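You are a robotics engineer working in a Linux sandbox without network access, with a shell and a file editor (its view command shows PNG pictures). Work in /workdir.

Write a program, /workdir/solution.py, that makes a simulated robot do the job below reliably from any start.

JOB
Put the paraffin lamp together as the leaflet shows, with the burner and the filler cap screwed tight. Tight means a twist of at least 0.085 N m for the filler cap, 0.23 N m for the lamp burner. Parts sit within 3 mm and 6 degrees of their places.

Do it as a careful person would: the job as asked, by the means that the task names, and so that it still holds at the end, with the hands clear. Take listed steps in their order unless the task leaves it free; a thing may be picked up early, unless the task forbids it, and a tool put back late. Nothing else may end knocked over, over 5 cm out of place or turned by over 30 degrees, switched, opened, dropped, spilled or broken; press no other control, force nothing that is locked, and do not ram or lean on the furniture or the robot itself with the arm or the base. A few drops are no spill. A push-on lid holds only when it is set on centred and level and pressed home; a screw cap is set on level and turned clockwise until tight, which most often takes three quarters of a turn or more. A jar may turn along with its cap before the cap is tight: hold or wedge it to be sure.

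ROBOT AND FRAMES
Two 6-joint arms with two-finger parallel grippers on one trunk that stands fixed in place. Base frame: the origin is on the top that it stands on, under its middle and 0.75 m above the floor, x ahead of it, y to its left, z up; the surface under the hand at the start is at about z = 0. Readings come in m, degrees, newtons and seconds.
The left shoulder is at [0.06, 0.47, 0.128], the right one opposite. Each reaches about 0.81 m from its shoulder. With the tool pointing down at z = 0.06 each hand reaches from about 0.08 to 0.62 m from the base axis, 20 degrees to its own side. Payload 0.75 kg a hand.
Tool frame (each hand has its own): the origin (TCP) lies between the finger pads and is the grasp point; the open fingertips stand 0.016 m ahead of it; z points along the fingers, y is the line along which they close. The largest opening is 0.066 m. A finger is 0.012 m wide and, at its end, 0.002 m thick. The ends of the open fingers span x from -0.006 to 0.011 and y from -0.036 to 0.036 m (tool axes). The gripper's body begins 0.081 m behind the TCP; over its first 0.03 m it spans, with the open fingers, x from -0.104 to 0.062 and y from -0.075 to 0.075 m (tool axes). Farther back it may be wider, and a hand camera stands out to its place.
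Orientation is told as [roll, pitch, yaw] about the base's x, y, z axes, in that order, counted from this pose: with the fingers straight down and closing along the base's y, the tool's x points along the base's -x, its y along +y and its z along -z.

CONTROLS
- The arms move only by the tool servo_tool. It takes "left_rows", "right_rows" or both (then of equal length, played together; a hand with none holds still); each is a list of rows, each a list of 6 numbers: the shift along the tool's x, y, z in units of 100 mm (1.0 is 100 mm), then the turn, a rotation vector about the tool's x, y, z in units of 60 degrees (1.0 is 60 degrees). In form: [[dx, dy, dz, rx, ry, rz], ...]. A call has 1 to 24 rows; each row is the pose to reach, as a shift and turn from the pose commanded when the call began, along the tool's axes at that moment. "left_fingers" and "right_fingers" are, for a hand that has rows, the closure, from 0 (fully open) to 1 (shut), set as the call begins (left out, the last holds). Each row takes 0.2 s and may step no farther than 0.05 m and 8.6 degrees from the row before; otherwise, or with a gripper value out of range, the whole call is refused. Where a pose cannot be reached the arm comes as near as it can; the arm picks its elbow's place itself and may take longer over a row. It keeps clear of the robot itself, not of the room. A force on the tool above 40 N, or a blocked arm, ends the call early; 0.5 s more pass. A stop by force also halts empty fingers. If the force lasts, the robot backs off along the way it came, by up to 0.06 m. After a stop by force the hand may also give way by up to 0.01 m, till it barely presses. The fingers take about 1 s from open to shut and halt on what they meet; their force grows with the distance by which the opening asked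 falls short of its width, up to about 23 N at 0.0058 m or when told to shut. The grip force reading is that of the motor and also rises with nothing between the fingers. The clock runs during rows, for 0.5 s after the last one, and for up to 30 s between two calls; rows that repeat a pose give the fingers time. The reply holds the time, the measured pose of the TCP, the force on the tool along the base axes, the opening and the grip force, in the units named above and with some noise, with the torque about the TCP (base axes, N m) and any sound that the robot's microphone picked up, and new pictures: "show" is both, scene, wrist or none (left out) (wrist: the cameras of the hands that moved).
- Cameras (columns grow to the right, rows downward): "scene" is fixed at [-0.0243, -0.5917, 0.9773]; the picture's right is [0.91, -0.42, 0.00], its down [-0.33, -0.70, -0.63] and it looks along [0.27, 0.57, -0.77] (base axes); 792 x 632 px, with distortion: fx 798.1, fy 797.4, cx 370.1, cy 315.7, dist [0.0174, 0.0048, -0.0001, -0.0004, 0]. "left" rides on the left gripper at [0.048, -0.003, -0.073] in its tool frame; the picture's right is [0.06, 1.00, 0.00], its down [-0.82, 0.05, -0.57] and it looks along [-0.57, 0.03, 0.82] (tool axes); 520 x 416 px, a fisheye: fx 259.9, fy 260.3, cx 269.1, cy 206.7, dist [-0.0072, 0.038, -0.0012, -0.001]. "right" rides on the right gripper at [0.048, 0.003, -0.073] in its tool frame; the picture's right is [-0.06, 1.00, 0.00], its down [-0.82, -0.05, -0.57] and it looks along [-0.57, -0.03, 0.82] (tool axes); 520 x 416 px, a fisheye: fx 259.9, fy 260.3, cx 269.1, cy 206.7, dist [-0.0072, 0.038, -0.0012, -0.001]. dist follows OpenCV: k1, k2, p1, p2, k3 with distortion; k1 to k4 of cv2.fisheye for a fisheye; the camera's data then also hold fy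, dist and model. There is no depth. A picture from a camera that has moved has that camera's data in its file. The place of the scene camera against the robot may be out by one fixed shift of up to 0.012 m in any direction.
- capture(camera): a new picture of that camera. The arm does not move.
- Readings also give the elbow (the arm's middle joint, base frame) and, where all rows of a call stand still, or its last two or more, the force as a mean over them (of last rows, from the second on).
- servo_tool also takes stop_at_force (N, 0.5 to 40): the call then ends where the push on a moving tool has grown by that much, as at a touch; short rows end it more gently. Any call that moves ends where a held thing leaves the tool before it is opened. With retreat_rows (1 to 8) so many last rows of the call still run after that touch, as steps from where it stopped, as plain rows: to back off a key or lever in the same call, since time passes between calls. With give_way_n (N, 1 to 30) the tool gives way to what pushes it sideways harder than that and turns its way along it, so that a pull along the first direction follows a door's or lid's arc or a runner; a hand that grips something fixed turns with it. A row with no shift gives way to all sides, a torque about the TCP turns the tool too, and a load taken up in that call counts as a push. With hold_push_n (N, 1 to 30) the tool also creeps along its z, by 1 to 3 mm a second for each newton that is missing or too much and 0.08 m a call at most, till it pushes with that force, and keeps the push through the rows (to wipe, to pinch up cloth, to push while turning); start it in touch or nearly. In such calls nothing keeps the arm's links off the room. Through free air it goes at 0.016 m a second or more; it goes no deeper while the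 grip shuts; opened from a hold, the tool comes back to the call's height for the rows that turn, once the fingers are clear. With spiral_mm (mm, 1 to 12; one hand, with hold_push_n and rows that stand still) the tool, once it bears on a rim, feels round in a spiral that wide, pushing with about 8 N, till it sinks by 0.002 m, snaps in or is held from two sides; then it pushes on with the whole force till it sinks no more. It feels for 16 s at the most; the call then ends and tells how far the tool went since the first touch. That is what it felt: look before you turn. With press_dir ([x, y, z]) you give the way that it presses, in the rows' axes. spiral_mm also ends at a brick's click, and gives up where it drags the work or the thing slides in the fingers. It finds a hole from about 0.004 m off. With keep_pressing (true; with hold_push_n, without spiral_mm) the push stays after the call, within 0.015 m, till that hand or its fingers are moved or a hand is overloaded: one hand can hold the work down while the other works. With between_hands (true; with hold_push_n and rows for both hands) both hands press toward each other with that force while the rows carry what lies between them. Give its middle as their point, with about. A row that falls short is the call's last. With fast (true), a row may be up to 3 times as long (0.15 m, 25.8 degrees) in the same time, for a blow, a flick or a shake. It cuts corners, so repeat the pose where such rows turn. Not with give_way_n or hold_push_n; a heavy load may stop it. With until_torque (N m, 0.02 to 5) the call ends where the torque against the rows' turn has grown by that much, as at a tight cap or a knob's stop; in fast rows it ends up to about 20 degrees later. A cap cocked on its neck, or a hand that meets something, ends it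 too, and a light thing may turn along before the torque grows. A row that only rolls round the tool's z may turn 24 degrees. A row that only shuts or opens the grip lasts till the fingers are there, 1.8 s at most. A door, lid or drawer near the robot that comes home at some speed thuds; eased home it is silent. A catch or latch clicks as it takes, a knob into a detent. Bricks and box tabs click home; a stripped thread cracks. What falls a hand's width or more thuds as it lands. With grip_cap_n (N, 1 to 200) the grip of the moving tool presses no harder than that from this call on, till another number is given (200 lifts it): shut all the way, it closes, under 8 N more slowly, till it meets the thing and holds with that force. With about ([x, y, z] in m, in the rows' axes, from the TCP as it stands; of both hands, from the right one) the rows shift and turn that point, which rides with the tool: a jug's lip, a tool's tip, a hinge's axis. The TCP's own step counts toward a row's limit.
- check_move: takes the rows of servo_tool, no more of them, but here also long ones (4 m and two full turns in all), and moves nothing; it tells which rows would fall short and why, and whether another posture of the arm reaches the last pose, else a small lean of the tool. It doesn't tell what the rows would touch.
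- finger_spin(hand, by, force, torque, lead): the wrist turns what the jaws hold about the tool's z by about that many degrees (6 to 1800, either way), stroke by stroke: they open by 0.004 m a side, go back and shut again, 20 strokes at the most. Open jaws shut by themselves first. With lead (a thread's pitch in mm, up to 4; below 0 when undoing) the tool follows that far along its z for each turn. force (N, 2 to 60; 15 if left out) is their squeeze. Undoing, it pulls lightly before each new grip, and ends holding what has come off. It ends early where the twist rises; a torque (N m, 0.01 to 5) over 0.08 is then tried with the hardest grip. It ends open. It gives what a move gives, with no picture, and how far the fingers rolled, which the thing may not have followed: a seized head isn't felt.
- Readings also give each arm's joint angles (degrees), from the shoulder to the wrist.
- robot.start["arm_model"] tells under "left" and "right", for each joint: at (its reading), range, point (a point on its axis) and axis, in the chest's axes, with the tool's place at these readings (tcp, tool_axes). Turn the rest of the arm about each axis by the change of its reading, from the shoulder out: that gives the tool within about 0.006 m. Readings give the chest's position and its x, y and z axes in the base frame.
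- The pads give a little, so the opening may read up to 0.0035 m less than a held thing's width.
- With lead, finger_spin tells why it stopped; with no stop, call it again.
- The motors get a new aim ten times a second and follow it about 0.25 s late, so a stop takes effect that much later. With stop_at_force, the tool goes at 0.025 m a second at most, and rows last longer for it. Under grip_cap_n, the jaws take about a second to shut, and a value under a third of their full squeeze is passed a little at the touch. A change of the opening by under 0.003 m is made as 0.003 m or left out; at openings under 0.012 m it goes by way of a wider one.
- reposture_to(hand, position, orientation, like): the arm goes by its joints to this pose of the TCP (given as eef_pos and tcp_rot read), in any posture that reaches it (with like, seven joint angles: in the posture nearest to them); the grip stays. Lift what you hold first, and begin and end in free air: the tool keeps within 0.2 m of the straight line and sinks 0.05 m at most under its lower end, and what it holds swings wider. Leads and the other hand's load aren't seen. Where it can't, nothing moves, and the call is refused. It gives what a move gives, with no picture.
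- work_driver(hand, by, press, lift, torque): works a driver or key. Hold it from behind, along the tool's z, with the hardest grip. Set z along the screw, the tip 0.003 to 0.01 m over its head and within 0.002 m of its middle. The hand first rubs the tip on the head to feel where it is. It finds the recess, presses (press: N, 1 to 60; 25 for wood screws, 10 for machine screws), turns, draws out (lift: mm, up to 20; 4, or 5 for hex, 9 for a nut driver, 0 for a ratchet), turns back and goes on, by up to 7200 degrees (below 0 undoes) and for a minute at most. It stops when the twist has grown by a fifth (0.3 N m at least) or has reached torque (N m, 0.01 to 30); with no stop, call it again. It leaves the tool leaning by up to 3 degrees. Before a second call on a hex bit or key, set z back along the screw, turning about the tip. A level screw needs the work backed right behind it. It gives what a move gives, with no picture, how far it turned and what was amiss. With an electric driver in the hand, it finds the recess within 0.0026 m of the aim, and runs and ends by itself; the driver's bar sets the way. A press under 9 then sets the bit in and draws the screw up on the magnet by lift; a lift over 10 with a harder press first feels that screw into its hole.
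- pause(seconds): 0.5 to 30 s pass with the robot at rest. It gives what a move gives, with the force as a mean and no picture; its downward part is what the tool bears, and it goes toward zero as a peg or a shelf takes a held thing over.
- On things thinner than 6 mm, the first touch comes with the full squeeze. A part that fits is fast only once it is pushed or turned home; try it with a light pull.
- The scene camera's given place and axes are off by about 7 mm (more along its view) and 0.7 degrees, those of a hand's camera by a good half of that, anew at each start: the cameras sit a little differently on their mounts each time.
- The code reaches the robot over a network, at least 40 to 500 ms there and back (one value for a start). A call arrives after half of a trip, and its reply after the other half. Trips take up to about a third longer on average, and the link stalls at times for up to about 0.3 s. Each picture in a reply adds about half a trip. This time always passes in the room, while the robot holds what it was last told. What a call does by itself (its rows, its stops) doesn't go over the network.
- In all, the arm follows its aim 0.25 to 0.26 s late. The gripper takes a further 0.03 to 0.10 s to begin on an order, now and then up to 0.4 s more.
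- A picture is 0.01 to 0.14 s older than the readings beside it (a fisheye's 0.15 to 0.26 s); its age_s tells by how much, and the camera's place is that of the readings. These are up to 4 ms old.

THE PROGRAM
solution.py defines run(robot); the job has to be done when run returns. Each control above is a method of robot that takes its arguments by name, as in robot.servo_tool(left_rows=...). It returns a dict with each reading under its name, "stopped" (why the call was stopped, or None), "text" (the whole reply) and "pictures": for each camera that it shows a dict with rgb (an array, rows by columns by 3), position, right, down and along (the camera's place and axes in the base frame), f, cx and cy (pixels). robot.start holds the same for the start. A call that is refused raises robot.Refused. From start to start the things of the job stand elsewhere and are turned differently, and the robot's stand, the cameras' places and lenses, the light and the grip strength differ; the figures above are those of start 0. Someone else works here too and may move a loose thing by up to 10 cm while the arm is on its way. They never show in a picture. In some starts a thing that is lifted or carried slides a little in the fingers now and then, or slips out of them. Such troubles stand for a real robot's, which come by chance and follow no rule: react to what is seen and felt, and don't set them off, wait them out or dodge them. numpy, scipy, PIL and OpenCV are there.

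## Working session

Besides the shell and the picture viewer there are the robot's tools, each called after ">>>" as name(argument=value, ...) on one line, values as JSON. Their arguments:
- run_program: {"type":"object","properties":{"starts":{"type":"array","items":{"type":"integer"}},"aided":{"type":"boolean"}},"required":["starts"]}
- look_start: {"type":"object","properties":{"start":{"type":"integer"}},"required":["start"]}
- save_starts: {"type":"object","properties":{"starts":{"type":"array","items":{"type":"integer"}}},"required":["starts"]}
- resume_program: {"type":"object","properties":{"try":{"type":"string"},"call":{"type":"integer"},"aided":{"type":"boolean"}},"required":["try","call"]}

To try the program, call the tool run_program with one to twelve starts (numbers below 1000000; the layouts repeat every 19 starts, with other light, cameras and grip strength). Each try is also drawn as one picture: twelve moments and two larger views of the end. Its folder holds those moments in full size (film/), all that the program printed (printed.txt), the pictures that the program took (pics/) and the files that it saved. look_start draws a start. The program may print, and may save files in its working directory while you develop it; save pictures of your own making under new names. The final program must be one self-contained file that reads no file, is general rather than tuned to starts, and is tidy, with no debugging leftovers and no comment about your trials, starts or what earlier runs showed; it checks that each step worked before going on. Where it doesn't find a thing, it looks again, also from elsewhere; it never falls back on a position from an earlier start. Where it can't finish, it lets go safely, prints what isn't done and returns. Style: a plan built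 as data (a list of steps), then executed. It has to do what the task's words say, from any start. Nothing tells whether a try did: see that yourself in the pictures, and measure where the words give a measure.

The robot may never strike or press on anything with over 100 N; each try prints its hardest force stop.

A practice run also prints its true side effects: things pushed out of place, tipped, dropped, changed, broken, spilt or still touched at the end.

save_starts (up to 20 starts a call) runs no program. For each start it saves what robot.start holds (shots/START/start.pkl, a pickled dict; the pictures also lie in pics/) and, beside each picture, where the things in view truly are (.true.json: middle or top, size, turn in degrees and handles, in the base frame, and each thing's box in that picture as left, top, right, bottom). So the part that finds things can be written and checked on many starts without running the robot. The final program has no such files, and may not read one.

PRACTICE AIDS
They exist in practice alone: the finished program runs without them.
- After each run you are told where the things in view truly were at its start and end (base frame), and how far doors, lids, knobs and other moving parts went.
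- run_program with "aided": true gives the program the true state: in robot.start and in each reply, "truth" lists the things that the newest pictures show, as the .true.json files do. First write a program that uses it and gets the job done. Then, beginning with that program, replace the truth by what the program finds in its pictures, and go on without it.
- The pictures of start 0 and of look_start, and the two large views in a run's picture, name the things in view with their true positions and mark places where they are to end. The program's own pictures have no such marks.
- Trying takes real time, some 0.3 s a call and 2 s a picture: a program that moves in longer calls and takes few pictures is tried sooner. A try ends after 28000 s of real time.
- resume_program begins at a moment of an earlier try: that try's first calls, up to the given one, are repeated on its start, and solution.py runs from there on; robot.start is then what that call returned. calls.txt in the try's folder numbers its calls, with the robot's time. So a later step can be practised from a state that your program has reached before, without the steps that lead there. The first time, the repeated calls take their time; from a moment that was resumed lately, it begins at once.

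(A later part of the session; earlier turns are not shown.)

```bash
        self.release(arm)
        self.look(eyes, part)
        if not self.sits(step, part, step.rest):
            raise Trouble(f"the {part.name} doesn't sit right")
        if not step.rest:
            self.join(part)

    def join(self, part):
        """From now on the part belongs to the lamp."""
        pose = self.lamp.pose.inv() * part.pose
        self.lamp.solids = self.lamp.solids + [solid.moved(aligned(pose, Pose(pose.p))) for solid in part.solids]
        del self.room.parts[part.name]

    def stroke(self, step, part, width):
        """The arm that can turn the part farthest in one go, the tool's pose on the seat to begin with, and how far."""
        best = 0, None, None
        for arm in self.room.arms:
            space, run = self.room.space(arm, but=[part], beside=[]), []
            for heading in np.arange(720, 0, -5) * DEG:
                hold = Pose(EZ * (step.tips + 15.5) * MM, rz(heading) @ DOWN)
                q = arm.solve(self.seat(step, 5) * hold)
                if q is None or space.clearance(q, width)[0] < 6 * MM or run and abs(q[5] - run[-1][1]) > 10 * DEG:
                    run = []
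                else:
                    run.append((hold, q[5]))
                    if 5 * (len(run) - 1) > best[0] and len(run) < 52:
                        best = 5 * (len(run) - 1), arm, run[0][0]
        if best[0] < 40:
            raise Trouble(f"no hand can turn the {part.name}")
        return best[1], best[2], best[0] * DEG

    def screw(self, step):
        room, part = self.room, self.room.parts[step.part]
        width = part.pinches[0, 2]
        arm, hold, span = self.stroke(step, part, width + 10 * MM)
        room.visit(room.other(arm), PARK)
        room.go(arm, arm.solve(self.seat(step, 45) * hold), width + 10 * MM)
        self.look([arm], part, 1)
        height, turned, firm, twists = np.clip(self.misfit(step, part, 0)[1], 0, 7), 0, 0, [0, 0]
        while min(twists[-2:]) < step.twist:
            if turned > 1700 * DEG or firm > 120 * DEG:
                raise Trouble(f"the {part.name} doesn't get tight")
            goal = self.seat(step, height) * hold
            arm.glide(goal)
            arm.settle(goal, 0.7 * MM)
            arm.shut(200)
            if abs(arm.opening - width) > 4 * MM:
                raise Trouble(f"the fingers missed the {part.name}")
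            arm.press(step.press)
            done, twists = 0, [0, 0]
            while span - done > 2 * DEG and min(twists[-2:]) < step.twist:
                turn = min(span - done, (20 if twists[-1] < step.twist / 2.5 else 6 if twists[-1] < step.twist else 2) * DEG)
                twists.append(arm.roll(turn))
                done, firm = done + turn, firm + turn * (twists[-1] > 0.15)
            arm.relax()
            arm.open(width + 10 * MM)
            turned += done
            height = np.clip(((arm.pose * hold.inv()).p - self.seat(step).p)[2] / MM, 0, height)
            if min(twists[-2:]) < step.twist:
                arm.roll(-done)
        arm.glide(backed(arm.pose, 45 * MM), learn=False)
        part.state = aligned(part.state, self.seat(step, 1))
        self.belief.reset(part, spread(1.5, 1))
        self.look(self.watch(arm, [arm.q] * 2, self.seat(step).p), part, 1.5)
        if not self.sits(step, part, 0):
            raise Trouble(f"the {part.name} is stuck before its seat")
        self.join(part)

    def let_go(self):
        """Set down what is held, and draw the hands back."""
        room = self.room
        for arm in room.arms:
            arm.sync()
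            if arm.held and arm.opening > max(self.grip.width - 9.5 * MM, 0.5 * MM):
                try:
                    room.visit(room.other(arm), PARK)
                    self.leave(Planner(room, arm.held).rest_for(arm, self.grip))
                except Trouble as trouble:
                    print(trouble)
            if arm.held:
                arm.held.state, arm.held.parent, arm.held = None, None, None
            if room.clutter and room.space(arm).clearance(arm.q, arm.opening)[0] < 10 * MM:
                arm.open(min(max(arm.opening, self.grip.width if self.grip else 0) + PLAY, WIDEST))
                arm.glide(backed(arm.pose, 50 * MM), learn=False)

    def run(self):
        """Do the steps in their order, looking afresh after any trouble; returns those left undone."""
        room, todo, troubles, lost = self.room, list(PLAN), 0, True
        for arm in room.arms:
            arm.sync()
        while todo and troubles < 6:
            step = todo[0]
            try:
                if lost:
                    self.let_go()
                    room.locate()
                    lost = False
                (self.screw if isinstance(step, Screw) else self.put_on)(step)
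                todo, troubles = todo[1:], 0
            except (Trouble, room.robot.Refused) as trouble:
                print(f"{step.part}: {trouble}")
                troubles, lost = troubles + 1, True
        try:
            self.let_go()
            for arm in room.arms:
                room.visit(arm, PARK)
        except (Trouble, room.robot.Refused) as trouble:
            print(trouble)
        return todo


def run(robot):
    todo = Fitter(robot).run()
    for step in todo:
        print(f"Not done: {'screw tight' if isinstance(step, Screw) else 'put on'} the {step.part}")
    if not todo:
        print("The lamp is put together.")
E
sed -i '/edge = np.abs(BOARD\[0\].distance(room.board.pose.local/d' src/80_planner.py
cat > dev/dbg.py <<'E'


# ================================================================ DEBUG (not part of the final program)
import time, pickle, os, resource
np.set_printoptions(precision=1, suppress=True, linewidth=200)
DBG = dict(n=0, t0=time.time(), truth={}, room=None, calls=0, tag='')
TRUE = {'font': 'lamp font', 'filler cap': 'filler cap', 'wick': 'round wick', 'burner': 'lamp burner', 'flame spreader': 'flame spreader', 'shade ring': 'shade ring', 'chimney': 'lamp chimney', 'shade': 'opal lamp shade', 'board': 'lamp board', 'leaflet': 'paraffin lamp leaflet'}
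def say(*a): print('[%d c%d %.0fs]' % (time.time() - DBG['t0'], DBG['calls'], DBG['room'].arms[0].reply['clock'] if DBG['room'] else 0), *a, flush=True)
def _draw(im, uv, col):
    for a in uv:
        if np.isfinite(a).all() and abs(a).max() < 3000: cv2.circle(im, (int(((a[0] + .5) * 1.5 - .5) * 16), int(((a[1] + .5) * 1.5 - .5) * 16)), 9, col, -1, cv2.LINE_AA, 4)
def _over(v, bodies, others):
    im = cv2.resize(np.uint8(255 * (np.clip(v.rgb[..., ::-1] - 12, 0, 255) / 255) ** .75), None, fx=1.5, fy=1.5, interpolation=cv2.INTER_CUBIC)
    for b in bodies:
        o = Outline(v, b, others, 3)
        if len(o.X):
            o.locate(Belief()); e, w = o.nearest(1.); _draw(im, o.uv[w > .3], (0, 255, 0)); _draw(im, o.uv[w <= .3], (0, 0, 255))
    return im[::-1, ::-1].copy() if v.fisheye else cv2.resize(im, (780, 624))
def _save(views, bodies, tag):
    os.makedirs('ov', exist_ok=True); DBG['n'] += 1
    cv2.imwrite('ov/%03d_%s.jpg' % (DBG['n'], tag.replace(' ', '_')), np.hstack([_over(v, bodies, DBG['room'].things()) for v in views]))
    return DBG['n']
def _terr(b):
    t, r = DBG['truth'].get(TRUE.get(b.name)), DBG['room']
    if not t or not b.state or 'lamp board' not in DBG['truth']: return ''
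    c = b.pose(b.middle if b.name != 'font' else [0, 0, .0825])
    return 'terr %s tilt %.0f/%s' % ((c - t['centre'] - (r.board.pose.p - DBG['truth']['lamp board']['centre']) * [1, 1, 0]) * 1e3, angle(b.pose.z, EZ) / DEG, t.get('tilt'))
def _wrap(cls, name, after=None, before=None):
    f = getattr(cls, name)
    def g(self, *a, **k):
        if before: before(self, *a, **k)
        r = f(self, *a, **k)
        if after: after(self, r, *a, **k)
        return r
    setattr(cls, name, g)
class _Spy:
    def __init__(s, r): s._r = r; s.start = r.start; s.Refused = r.Refused; DBG['truth'].update({t['name']: t for t in r.start.get('truth', [])})
    def __getattr__(s, n):
        def f(**k):
            r = getattr(s._r, n)(**k); DBG['calls'] += 1
            DBG['truth'].update({t['name']: t for t in r.get('truth') or []})
            if r.get('stopped'): say('STOPPED', n, r['stopped'])
            x = [l for l in r['text'].split('\n') if l and not l.startswith(('left_', 'right_', 'chest', 'clock', 'stopped')) and 'joints allow' not in l and n != 'capture']
            if x: say('TEXT', n, x)
            return r
        return f
_wrap(Room, '__init__', lambda s, r, *a: DBG.update(room=s))
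def _fit(s, r, views, body, least=.3):
    DBG['sup'] = r
    if body.name == 'board': DBG.setdefault('bs', []).append(-1 if r is None else r)
_wrap(Room, 'fit', _fit)
def _located(s, r):
    say('LOCATED board', s.board.pose.p * 1e3, np.array(DBG.pop('bs', [])) * 10, 'mem', resource.getrusage(0).ru_maxrss // 1000)
    for b in [s.leaflet, s.lamp, *s.parts.values()]: print('    ', b.name, b.state and b.pose(b.middle) * 1e3, _terr(b))
_wrap(Room, 'locate', _located)
def _assigned(s, r, wanted):
    if len(wanted) > 1 or wanted and wanted[0].name not in ('leaflet', 'font'):
        V = list(s.tints); os.makedirs('ov', exist_ok=True); DBG['n'] += 1
        P = [cv2.resize(_over(v, s.known + [s.board], s.known), (520, 416)) for v in V]; P += [0 * P[0]] * (-len(P) % 4)
        cv2.imwrite('ov/%03d_survey.jpg' % DBG['n'], np.vstack([np.hstack(P[i:i + 4]) for i in range(0, len(P), 4)]))
_wrap(Evidence, 'assign', _assigned)
_see = Fitter.see
def see(s, views, body, shift, turn):
    p = body.pose
    try: _see(s, views, body, shift, turn)
    finally:
        n = _save(views, [b for b in {body, s.lamp} if b.state], body.name) if body is not s.lamp or (DBG['sup'] or 0) < .3 else 0
        d = p.to(body.pose)
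        say('  see', body.name, '#%d' % n, 'sup %.2f' % (DBG['sup'] or -1), 'moved', d[:3] * 1e3, '%.1f' % (angle(p.z, body.pose.z) / DEG), _terr(body))
Fitter.see = see
_wrap(Fitter, 'misfit', lambda s, r, st, p, h: say('  misfit at', h, np.array(r), s.seat(st, h).local(p.pose.p)[:2] * 1e3))
_wrap(Planner, 'first_carry', lambda s, c, a, b: say('CARRY', s.part.name, c.arm.side, 'grip z %.0f beta %.0f' % (c.grip.tool(PADS)[2] * 1e3, np.arctan2(c.grip.tool.z[0], -c.grip.tool.z[2]) / DEG), 'direct %.1f' % s.carry(a, b)[0], 'to seat' if c.site is b else 'to rest %s %s' % (c.site.pose.p * 1e3, c.site.pose.z), 'q', c.arm.solve(c.taking) / DEG, c.arm.solve(c.leaving) / DEG), lambda s, a, b: say('plan', s.part.name))
_wrap(Arm, 'shut', lambda s, r, f: say('  shut', s.side, s.opening * 1e3, s.reply[s.side + '_gripper_force']))
_wrap(Arm, 'settle', lambda s, r, g, *a: say('  settled', s.pose.to(g)[:3] * 1e3, '%.1f' % (norm(s.pose.to(g)[3:]) / DEG)))
_wrap(Arm, 'roll', lambda s, r, t: t > 0 and print('     roll %.0f twist %.2f z %.1f' % (t / DEG, r, s.pose.p[2] * 1e3)))
_wrap(Space, 'route', lambda s, r, *a: len(r) > 1 and say('  route', s.arm.side, len(r)))
_wrap(Fitter, 'watch', lambda s, r, a, p, t: say('WATCH', r[1] and ((r[1].camera.pose.p - t) * 1e3, r[1].q / DEG), 'own', (a.camera.pose.p - t) * 1e3))
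_wrap(Fitter, 'stroke', lambda s, r, *a: say('STROKE', r[0].side, r[2] / DEG))
_wrap(Fitter, 'join', lambda s, r, p: say('JOINED', p.name, DBG['truth'].get(TRUE[p.name]), DBG['truth'].get('lamp font')))
_wrap(Fitter, 'let_go', None, lambda s: say('LET GO'))
_run = run
def run(robot):
    _run(_Spy(robot)); say('END mem', resource.getrusage(0).ru_maxrss // 1000, 'cpu %.0f' % time.process_time())
E
cat > mk.sh <<'E'
#!/bin/sh
# ./mk.sh [dbg]  builds solution.py from src/ (with dev/dbg.py appended if asked)
cd /workdir; cat src/*.py > solution.py; for x in "$@"; do cat dev/$x.py >> solution.py; done; python3 -c "import solution"
E
cat > dev/t31.py <<'E'
from nl import *
for p in make_parts().values():
    t=time.time();g=p.grips;print(p.name,len(p.points),round(time.time()-t,1))
    for pin in p.pinches: print('  ',pin*1e3,[round(np.arctan2(x.tool.z[0],-x.tool.z[2])/DEG) for x in g if norm(x.tool(PADS)-[0,*pin[:2]])<1e-6])
class R: start=start(0)
for side in ('left','right'):
    a=Arm(R,side,None)
    for S in SURVEYS:
        for st in S:
            q=a.solve(Pose(st.place*a.mirror,tool_axes(st.heading*a.mirror[1]*DEG,st.lean*DEG)),1);print(st,None if q is None else q/DEG)
print(len(fingers_at(.02)),[len(x) for x in body_points()])
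E
./mk.sh dbg && python3 dev/t31.py
```

```text
filler cap 206 0.1
   [ 0.   5.5 24.4] [-180, -169, -158, -146, -135, -124, -112, -101, -90, -79, -68, -56, -45, -34, -23, -11, 0, 11, 23, 34, 45, 56, 68, 79, 90, 101, 112, 124, 135, 146, 158, 169]
   [ 0.   8.  24.4] [-180, -169, -158, -146, -135, -124, -112, -101, -90, -79, -68, -56, -45, -34, -23, -11, 0, 11, 23, 34, 45, 56, 68, 79, 90, 101, 112, 124, 135, 146, 158, 169]
wick 738 0.1
   [ 0.  40.  29.8] [-180, -169, -158, -146, -135, -124, -112, -101, -90, -79, -68, -56, -45, -34, -23, -11, 0, 11, 23, 34, 45, 56, 68, 79, 90, 101, 112, 124, 135, 146, 158, 169]
   [ 0.  27.  29.8] [-180, -169, -158, -146, -135, -124, -112, -101, -90, -79, -68, -56, -45, -34, -23, -11, 0, 11, 23, 34, 45, 56, 68, 79, 90, 101, 112, 124, 135, 146, 158, 169]
burner 1155 0.2
   [ 0.  39.5 57.6] [-23, -11, 0, 11, 23]
   [ 0.  42.5 57.6] [-90, -79, -68, -56, -45, -34, -23, -11, 0, 11, 23, 34, 45, 56, 68, 79, 90]
   [ 0.  14.  50.6] [-180, -169, -158, -146, -135, -124, -112, -101, -90, -79, -68, 79, 90, 101, 112, 124, 135, 146, 158, 169]
flame spreader 209 0.1
   [ 0. 26. 24.] [-180, -169, -158, -146, -135, -124, -112, -101, -90, -79, -68, -56, -45, -34, -23, -11, 0, 11, 23, 34, 45, 56, 68, 79, 90, 101, 112, 124, 135, 146, 158, 169]
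shade ring 1115 0.1
   [66.2 14.  10. ] [-180, -169, -158, -146, -124, -112, -45, -34, -11, 0, 11, 124, 146, 158, 169]
   [-66.2  14.   10. ] []
chimney 790 0.2
   [  0.  112.   39.2] [-135, -124, -112, -101, -90, -79, -68, -56, -45, -34, -23, -11, 0, 11, 23, 34, 45, 56, 68, 79, 90, 101, 112, 124, 135, 146]
   [ 0.  88.  39.2] [-124, -112, -101, -90, -79, -68, -56, -45, -34, -23, -11, 0, 11, 23, 34, 45, 56, 68, 79, 90, 101, 112, 124, 135]
   [ 0. 44. 57.] [-180, -169, -158, -146, -135, -124, -112, -101, -90, -79, -68, -56, -45, -34, -23, -11, 0, 11, 23, 34, 45, 56, 68, 79, 90, 101, 112, 124, 135, 146, 158, 169]
   [ 0.  8. 50.] [-180, -169, -158, -146, -135, -124, -112, -101, -90, -79, -68, -56, -45, -34, -23, -11, 0, 11, 23, 34, 45, 56, 68, 79, 90, 101, 112, 124, 135, 146, 158, 169]
shade 1113 0.1
   [ 0.  70.  59.6] [-79, -68, -56, -45, -34, -23, -11, 0, 11, 23, 34, 45, 56, 68, 79]
   [ 0.  72.5 59.6] [-79, -68, -56, -45, -34, -23, -11, 0, 11, 23, 34, 45, 56, 68, 79, 90]
Station(place=(0.26, 0.5, 0.31), heading=0, lean=0) [ -8.53 -27.29 100.28  -0.   107.02  -8.53]
Station(place=(0.13, 0.21, 0.28), heading=0, lean=-13) [ 66.15 -13.65  95.79  12.19 102.9   68.36]
Station(place=(0.3, 0.21, 0.29), heading=0, lean=-4) [ 45.68   2.05  75.73   2.96 105.    46.37]
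Station(place=(0.42, 0.2, 0.3), heading=0, lean=6) [ 38.53  18.72  50.67  -3.88 105.87  37.31]
Station(place=(0.33, 0.36, 0.3), heading=-100, lean=5) [ 18.78 -12.06  89.53   5.05 101.73 -80.15]
Station(place=(0.17, 0.12, 0.31), heading=-35, lean=10) [76.12 -1.8  76.94 -6.61 97.25 39.84]
Station(place=(0.4, 0.25, 0.3), heading=-40, lean=15) [31.87  0.26 77.2   2.1  87.69 -7.94]
Station(place=(0.22, 0.2, 0.28), heading=70, lean=0) [ 59.35  -7.96  89.07  -0.    98.89 129.35]
Station(place=(0.26, 0.5, 0.31), heading=0, lean=0) [ -8.53 -27.29 100.28   0.   107.02  -8.53]
Station(place=(0.13, 0.21, 0.28), heading=0, lean=-13) [ 66.15 -13.65  95.79  12.19 102.9   68.36]
Station(place=(0.3, 0.21, 0.29), heading=0, lean=-4) [ 45.68   2.05  75.73   2.96 105.    46.37]
Station(place=(0.42, 0.2, 0.3), heading=0, lean=6) [ 38.53  18.72  50.67  -3.88 105.87  37.31]
Station(place=(0.33, 0.36, 0.3), heading=-100, lean=5) [ 18.78 -12.06  89.53   5.05 101.73 -80.15]
Station(place=(0.17, 0.12, 0.31), heading=-35, lean=10) [76.12 -1.8  76.94 -6.61 97.25 39.84]
Station(place=(0.4, 0.25, 0.3), heading=-40, lean=15) [31.87  0.26 77.2   2.1  87.69 -7.94]
Station(place=(0.22, 0.2, 0.28), heading=70, lean=0) [ 59.35  -7.96  89.07   0.    98.89 129.35]
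418 [436, 174]
```

```bash
cd /workdir && ls && wc -l src/*.py dev/dbg.py && cat mk.sh
```

```text
dev
mk.sh
old
pics
runs
shots
show_truth.py
solution.py
src
start0
tmp
  118 src/10_geom.py
  109 src/20_kin.py
  160 src/30_shapes.py
   32 src/35_robot_shapes.py
   28 src/37_part_shapes.py
  237 src/40_view.py
  101 src/45_belief.py
  258 src/50_find.py
   53 src/55_parts.py
  131 src/60_arm.py
  195 src/70_room.py
  164 src/80_planner.py
  290 src/90_skills.py
   83 dev/dbg.py
 1959 total
#!/bin/sh
# ./mk.sh [dbg]  builds solution.py from src/ (with dev/dbg.py appended if asked)
cd /workdir; cat src/*.py > solution.py; for x in "$@"; do cat dev/$x.py >> solution.py; done; python3 -c "import solution"
```

```bash
cd /workdir && cat src/00* src/10_geom.py src/20_kin.py src/30_shapes.py 2>/dev/null
```

```text
from collections import namedtuple
from functools import cache, cached_property
from itertools import pairwise, product

import cv2
import numpy as np
from scipy import ndimage as ndi
from scipy.spatial import ConvexHull
from scipy.spatial.transform import Rotation

MM = 1e-3
DEG = np.pi / 180
EX, EY, EZ = np.eye(3)
DOWN = np.diag([-1.0, 1.0, -1.0])


# ---------------------------------------------------------------- geometry

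def norm(v):
    return np.sqrt(np.square(v).sum(-1))


def unit(v):
    v = np.asarray(v, float)
    return v / (norm(v)[..., None] + 1e-12)


def wrap(a):
    return (a + np.pi) % (2 * np.pi) - np.pi


def rx(a):
    c, s = np.cos(a), np.sin(a)
    return np.array([[1, 0, 0], [0, c, -s], [0, s, c]])


def ry(a):
    c, s = np.cos(a), np.sin(a)
    return np.array([[c, 0, s], [0, 1, 0], [-s, 0, c]])


def rz(a):
    c, s = np.cos(a), np.sin(a)
    return np.array([[c, -s, 0], [s, c, 0], [0, 0, 1]])


def exp(v):
    return cv2.Rodrigues(np.array(v, float))[0]


def log(R):
    return Rotation.from_matrix(R).as_rotvec()


def swing(a, b):
    """The least rotation that turns direction a into direction b."""
    a, b = unit(a), unit(b)
    axis = np.cross(a, b)
    if norm(axis) < 1e-9:
        axis = np.cross(a, EX if abs(a[0]) < 0.9 else EY) * 1e-9
    return exp(unit(axis * 1e6) * np.arctan2(norm(axis), a @ b))


def angle(a, b):
    return np.arccos(np.clip(unit(a) @ unit(b), -1, 1))


class Pose:
    """A rigid transform: position p and axes R."""

    def __init__(self, p=(0, 0, 0), R=None):
        self.p = np.array(p, float)
        self.R = np.eye(3) if R is None else np.array(R, float)

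    def __mul__(self, other):
        return Pose(self.p + self.R @ other.p, self.R @ other.R)

    def __call__(self, points):
        return np.asarray(points, float) @ self.R.T + self.p

    @property
    def z(self):
        return self.R[:, 2]

    def inv(self):
        return Pose(-self.R.T @ self.p, self.R.T)

    def local(self, points):
        return (np.asarray(points, float) - self.p) @ self.R

    def shifted(self, d):
        return Pose(self.p + d, self.R)

    def nudged(self, d):
        """Shifted by d[:3] and turned about its origin by d[3:], in the outer axes."""
        return Pose(self.p + d[:3], exp(d[3:]) @ self.R)

    def to(self, other):
        return np.r_[other.p - self.p, log(other.R @ self.R.T)]


def aligned(pose, target):
    """The pose moved onto the target's origin and z axis, with the least turn."""
    return Pose(target.p, swing(pose.z, target.z) @ pose.R)


def backed(tool, way):
    return tool.shifted(-tool.z * way)


def carried(J, lever):
    """Shifts and turns (the columns of J) as they move a point at the end of a lever."""
    return np.vstack([J[:3] + np.cross(J[3:].T, lever).T, J[3:]])


def tool_axes(heading, lean=0.0, spin=0.0):
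    """Fingers leaning from straight down toward a heading, then rolled about themselves."""
    return rz(heading) @ ry(-lean) @ DOWN @ rz(spin)


# ---------------------------------------------------------------- arm kinematics

UPPER_ARM = np.array([0.05955, 0.0, 0.3])
FOREARM, HAND = 0.3, 0.1997
LOW = np.array([-170, -98, 28, -168, 14, -170]) * DEG
HIGH = np.array([170, 66, 172, 168, 122, 170]) * DEG


class Kinematics:
    """One arm as it is read, and as it truly stands once its errors are estimated.

    The state holds the errors: 6 joint offsets, the base's shift (3) and tilt (2), 4 sags
    under gravity, 4 link lengths, and a shift (3) and turn (3) of the tool that hold only
    near the present posture.
    """

    SPREAD = np.r_[np.array([1.5, 1.2, 1.2, 2, 2, 3.5]) * DEG, 6 * MM, 6 * MM, 3 * MM, 0.3 * DEG, 0.3 * DEG,
                   np.array([0.08, 0.12, 0.4, 0.4]) * DEG, [0.7 * MM] * 4, [0.6 * MM] * 3, [0.15 * DEG] * 3]
    PASSING = slice(19, 25)

    def __init__(self, shoulder, signs):
        self.shoulder, self.signs = shoulder, signs
        self.state, self.q = np.zeros(len(self.SPREAD)), np.zeros(6)

    def nudge(self, step):
        self.state = self.state + step

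    def chain(self, q, e=np.zeros(len(SPREAD))):
        """The tool's pose, and a point on and the direction of each joint's axis."""
        q = q * self.signs
        A = rx(e[9]) @ ry(e[10]) @ rz(q[0])
        B = A @ ry(q[1])
        C = B @ ry(q[2])
        D = C @ rz(q[3])
        E = D @ ry(q[4])
        base = self.shoulder + e[6:9]
        elbow = base + B @ (UPPER_ARM + [e[15], 0, e[16]])
        wrist = elbow + C[:, 2] * (FOREARM + e[17])
        axes = np.array([A[:, 2], B[:, 1], C[:, 1], D[:, 2], E[:, 1], E[:, 2]])
        return (Pose(wrist + E[:, 2] * (HAND + e[18]), E @ rz(q[5])),
                np.array([base, base, elbow, wrist, wrist, wrist]), axes * self.signs[:, None])

    def read(self, q):
        return self.chain(q)[0]

    def gravity(self, q):
        """Rough torque of the arm's weight on each joint."""
        tool, at, axes = self.chain(q)
        torque = np.zeros(6)
        for mass, centre, last in ((0.8, (at[1] + at[2]) / 2, 2), (0.75, (at[2] + at[3]) / 2, 3),
                                   (1.0, (at[3] + tool.p) / 2, 6)):
            arm = centre - at[:last]
            torque[:last] += 9.81 * mass * (arm[:, 0] * axes[:last, 1] - arm[:, 1] * axes[:last, 0])
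        return torque

    def true_chain(self, q):
        e = self.state
        tool, at, axes = self.chain(q + e[:6] + np.r_[0, e[11:15], 0] * self.gravity(q), e)
        return tool.nudged(e[self.PASSING]), at, axes

    def tool(self, q):
        return self.true_chain(q)[0]

    @property
    def pose(self):
        return self.tool(self.q)

    def motion(self):
        """The tool's true pose, and how it shifts and turns with each error."""
        tool, at, axes = self.true_chain(self.q)
        J = np.zeros((6, len(self.state)))
        J[:3, :6], J[3:, :6] = np.cross(axes, tool.p - at).T, axes.T
        J[:3, 6:9] = np.eye(3)
        J[:3, 9:11], J[3:, 9:11] = np.cross([EX, EY], tool.p - at[0]).T, np.eye(3)[:, :2]
        J[:, 11:15] = J[:, 1:5] * self.gravity(self.q)[1:5]
        link = rz(self.q[0] * self.signs[0]) @ ry(self.q[1])
        J[:3, 15:19] = np.c_[link[:, 0], link[:, 2], unit(at[3] - at[2]), tool.z]
        J[:, self.PASSING] = np.eye(6)
        return tool, {self: J}

    def solve_read(self, pose):
        """Joint readings at which the tool reads as this pose, or None."""
        w = pose.p - pose.z * HAND - self.shoulder
        reach, upper = np.hypot(w[0], w[1]), norm(UPPER_ARM)
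        c = (w @ w - upper ** 2 - FOREARM ** 2) / (2 * upper * FOREARM)
        if abs(c) >= 1:
            return None
        bend, crank = np.arccos(c), np.arctan2(UPPER_ARM[0], UPPER_ARM[2])
        q0 = np.arctan2(w[1], w[0])
        q1 = np.arctan2(reach, w[2]) - crank - np.arctan2(FOREARM * np.sin(bend), upper + FOREARM * c)
        M = (rz(q0) @ ry(q1 + bend + crank)).T @ pose.R
        return np.array([q0, q1, bend + crank, np.arctan2(M[1, 2], M[0, 2]), np.arccos(np.clip(M[2, 2], -1, 1)),
                         np.arctan2(M[2, 1], -M[2, 0])]) * self.signs

    def solve(self, pose, slack=0.0):
        """Joint readings that truly put the tool at this pose, or None beyond the limits."""
        q = self.solve_read(pose)
        for _ in range(4):
            if q is None:
                return None
            tool = self.tool(q)
            if norm(tool.p - pose.p) + 0.1 * np.abs(tool.R - pose.R).max() < 0.05 * MM:
                break
            q = self.solve_read(pose * tool.inv() * self.read(q))
        if q is None or np.any(q < LOW - slack) or np.any(q > HIGH + slack):
            return None
        return q


# ---------------------------------------------------------------- solids

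class Lathe:
    """A solid of revolution about z; its outline (r, z in mm) runs anticlockwise."""

    def __init__(self, tint, outline, at=(0, 0, 0)):
        self.tint, self.at = tint, np.array(at) * MM
        self.P = np.array(outline, float) * MM
        self.D = np.roll(self.P, -1, 0) - self.P
        self.N = unit(self.D[:, ::-1] * [1, -1])
        self.sharp = (self.N * np.roll(self.N, 1, 0)).sum(1) < np.cos(35 * DEG)
        (_, low), (radius, high) = self.P.min(0), self.P.max(0)
        self.middle, self.size = self.at + [0, 0, (low + high) / 2], np.hypot(radius, (high - low) / 2)
        self.table = None

    def moved(self, pose):
        return Lathe(self.tint, self.P / MM, pose(self.at) / MM)

    def hit(self, o, d):
        """How far each ray from o goes before it meets the surface."""
        o = o - self.at
        (r0, z0), (dr, dz) = self.P.T, self.D.T
        dz = np.where(np.abs(dz) < 1e-5, 1e-5, dz)
        e, f = r0 + dr / dz * (o[2] - z0), dr / dz * d[:, 2:]
        a = d[:, :1] ** 2 + d[:, 1:2] ** 2 - f * f + 1e-18
        b = o[0] * d[:, :1] + o[1] * d[:, 1:2] - e * f
        disc = b * b - a * (o[0] ** 2 + o[1] ** 2 - e * e)
        root = np.sqrt(np.maximum(disc, 0))
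        t = np.stack([-b - root, -b + root]) / a
        u = (o[2] + t * d[:, 2:] - z0) / dz
        return np.where((disc >= 0) & (u >= 0) & (u <= 1) & (t > 0), t, np.inf).min((0, 2))

    def edges(self, o, step):
        """Points and tangents of the creases and limbs that face an eye at o."""
        o = o - self.at
        rho = max(np.hypot(o[0], o[1]), 1e-9)
        where, turn, limb = [], [], []
        for i in np.flatnonzero(self.P[:, 0] > 0):
            (r, z), N = self.P[i], self.N[[i - 1, i]]
            n = int(max(2 * np.pi * r / step, 12))
            a = (np.arange(n) + 0.5) * 2 * np.pi / n
            front = N[:, :1] * (rho * np.cos(a) - r) + N[:, 1:] * (o[2] - z) > 0
            a = a[(front[0] != front[1]) | (self.sharp[i] & front[0])]
            where.append(np.full(len(a), float(i)))
            turn.append(a)
            limb.append(np.zeros(len(a), bool))
        for j in np.flatnonzero(self.N[:, 0] > 0.02):
            r, z = self.P[j]
            c = (r - self.N[j, 1] * (o[2] - z) / self.N[j, 0]) / rho
            if abs(c) < 1:
                n = int(max(1, norm(self.D[j]) / step + 0.5))
                where.append(np.tile(j + (np.arange(n) + 0.5) / n, 2))
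                turn.append(np.repeat([np.arccos(c), -np.arccos(c)], n))
                limb.append(np.ones(2 * n, bool))
        where, limb = np.concatenate(where), np.concatenate(limb)
        turn = np.concatenate(turn) + np.arctan2(o[1], o[0])
        i = where.astype(int)
        (r, z), along = (self.P[i] + (where - i)[:, None] * self.D[i]).T, unit(self.D[i])
        c, s = np.cos(turn), np.sin(turn)
        T = np.where(limb[:, None], np.c_[along[:, 0] * c, along[:, 0] * s, along[:, 1]], np.c_[-s, c, 0 * c])
        return np.c_[r * c, r * s, z] + self.at, T

    def surface(self, step):
        points = []
        for p, d in zip(self.P, self.D):
            n = int(norm(d) / step) + 1
            for r, z in p + d * np.arange(n)[:, None] / n:
                a = np.linspace(0, 2 * np.pi, int(2 * np.pi * r / step + 0.9), endpoint=False)
                points.append(np.c_[r * np.cos(a), r * np.sin(a), z + 0 * a])
        return np.vstack(points) + self.at

    def distance(self, X):
        """Signed distance of points from the surface."""
        if self.table is None:
            r, z = np.meshgrid(np.arange(240) * 0.5 * MM, np.arange(-80, 420) * 0.5 * MM, indexing="ij")
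            Q = np.stack([r, z], -1)[:, :, None] - self.P
            u = np.clip((Q * self.D).sum(-1) / (self.D ** 2).sum(1), 0, 1)
            gap = norm(Q - u[..., None] * self.D).min(-1)
            v = Q[..., 1] / np.where(self.D[:, 1] == 0, 1e-12, self.D[:, 1])
            inside = ((v >= 0) & (v < 1) & (v * self.D[:, 0] > Q[..., 0])).sum(-1) % 2 == 1
            self.table = np.where(inside, -gap, gap)
        X = X - self.at
        cell = np.c_[np.hypot(X[:, 0], X[:, 1]), X[:, 2] + 40 * MM] / (0.5 * MM)
        i, j = np.clip(np.rint(cell), 0, np.array(self.table.shape) - 1).astype(int).T
        return self.table[i, j]


class Convex:
    """The convex hull of some corners (mm)."""

    def __init__(self, tint, corners):
        self.tint, self.corners = tint, np.array(corners, float) * MM
        self.hull = ConvexHull(self.corners)
        self.planes = np.unique(self.hull.equations.round(7), axis=0)
        self.middle = (self.corners.min(0) + self.corners.max(0)) / 2
        self.size = norm(self.corners - self.middle).max()

    def moved(self, pose):
        return Convex(self.tint, pose(self.corners) / MM)

    def hit(self, o, d):
        inside = 1.5 * MM * (self.tint == "robot") - (self.planes[:, :3] @ o + self.planes[:, 3])
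        rate = d @ self.planes[:, :3].T
        t = inside / np.where(np.abs(rate) < 1e-12, 1e-12, rate)
        enter = np.where(rate < 0, t, -np.inf).max(1)
        leave = np.where(rate < 0, np.inf, t).min(1)
        return np.where((enter < leave) & (enter > 0), enter, np.inf)

    def edges(self, o, step):
        """Points and tangents of the silhouette, clockwise as the eye sees it."""
        front = self.hull.equations @ np.r_[o, 1] > 0
        lines = []
        for face, k in zip(*np.nonzero(front[:, None] & ~front[self.hull.neighbors])):
            a, b = self.corners[np.delete(self.hull.simplices[face], k)]
            lines.append((a, b) if np.cross(a - o, b - o) @ (self.middle - o) > 0 else (b, a))
        return along_lines(lines, step)

    def surface(self, step):
        points = []
        for a, b, c in self.corners[self.hull.simplices]:
            n = int(max(norm(b - a), norm(c - a), norm(c - b)) / step) + 1
            points += [a + (b - a) * i / n + (c - a) * j / n for i in range(n + 1) for j in range(n + 1 - i)]
        points = np.vstack([self.corners, points])
        thinned = points[np.unique(np.rint(points / step), axis=0, return_index=True)[1]]
        return np.unique(np.vstack([self.corners, thinned]), axis=0)

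    def distance(self, X):
        return (X @ self.planes[:, :3].T + self.planes[:, 3]).max(1)


class Lines:
    """Straight edges that hide nothing."""

    def __init__(self, lines):
        self.tint, self.lines, self.middle, self.size = "robot", lines, np.mean(lines, (0, 1)), 0.05

    def hit(self, o, d):
        return np.inf

    def edges(self, o, step):
        return along_lines(self.lines, step)


def box(xs, ys, zs, tint="robot"):
    return Convex(tint, [(x, y, z) for x in xs for y in ys for z in zs])


def tube(tint, inner, outer, low, high, at=(0, 0, 0)):
    return Lathe(tint, [(inner, low), (outer, low), (outer, high), (inner, high)], at)


def along_lines(lines, step):
    X, T = [np.zeros((0, 3))], [np.zeros((0, 3))]
    for a, b in lines:
        n = int(norm(b - a) / step)
        X.append(np.linspace(a, b, n + 2)[1:-1])
        T.append(np.tile(unit(b - a), (n, 1)))
    return np.vstack(X), np.vstack(T)
```

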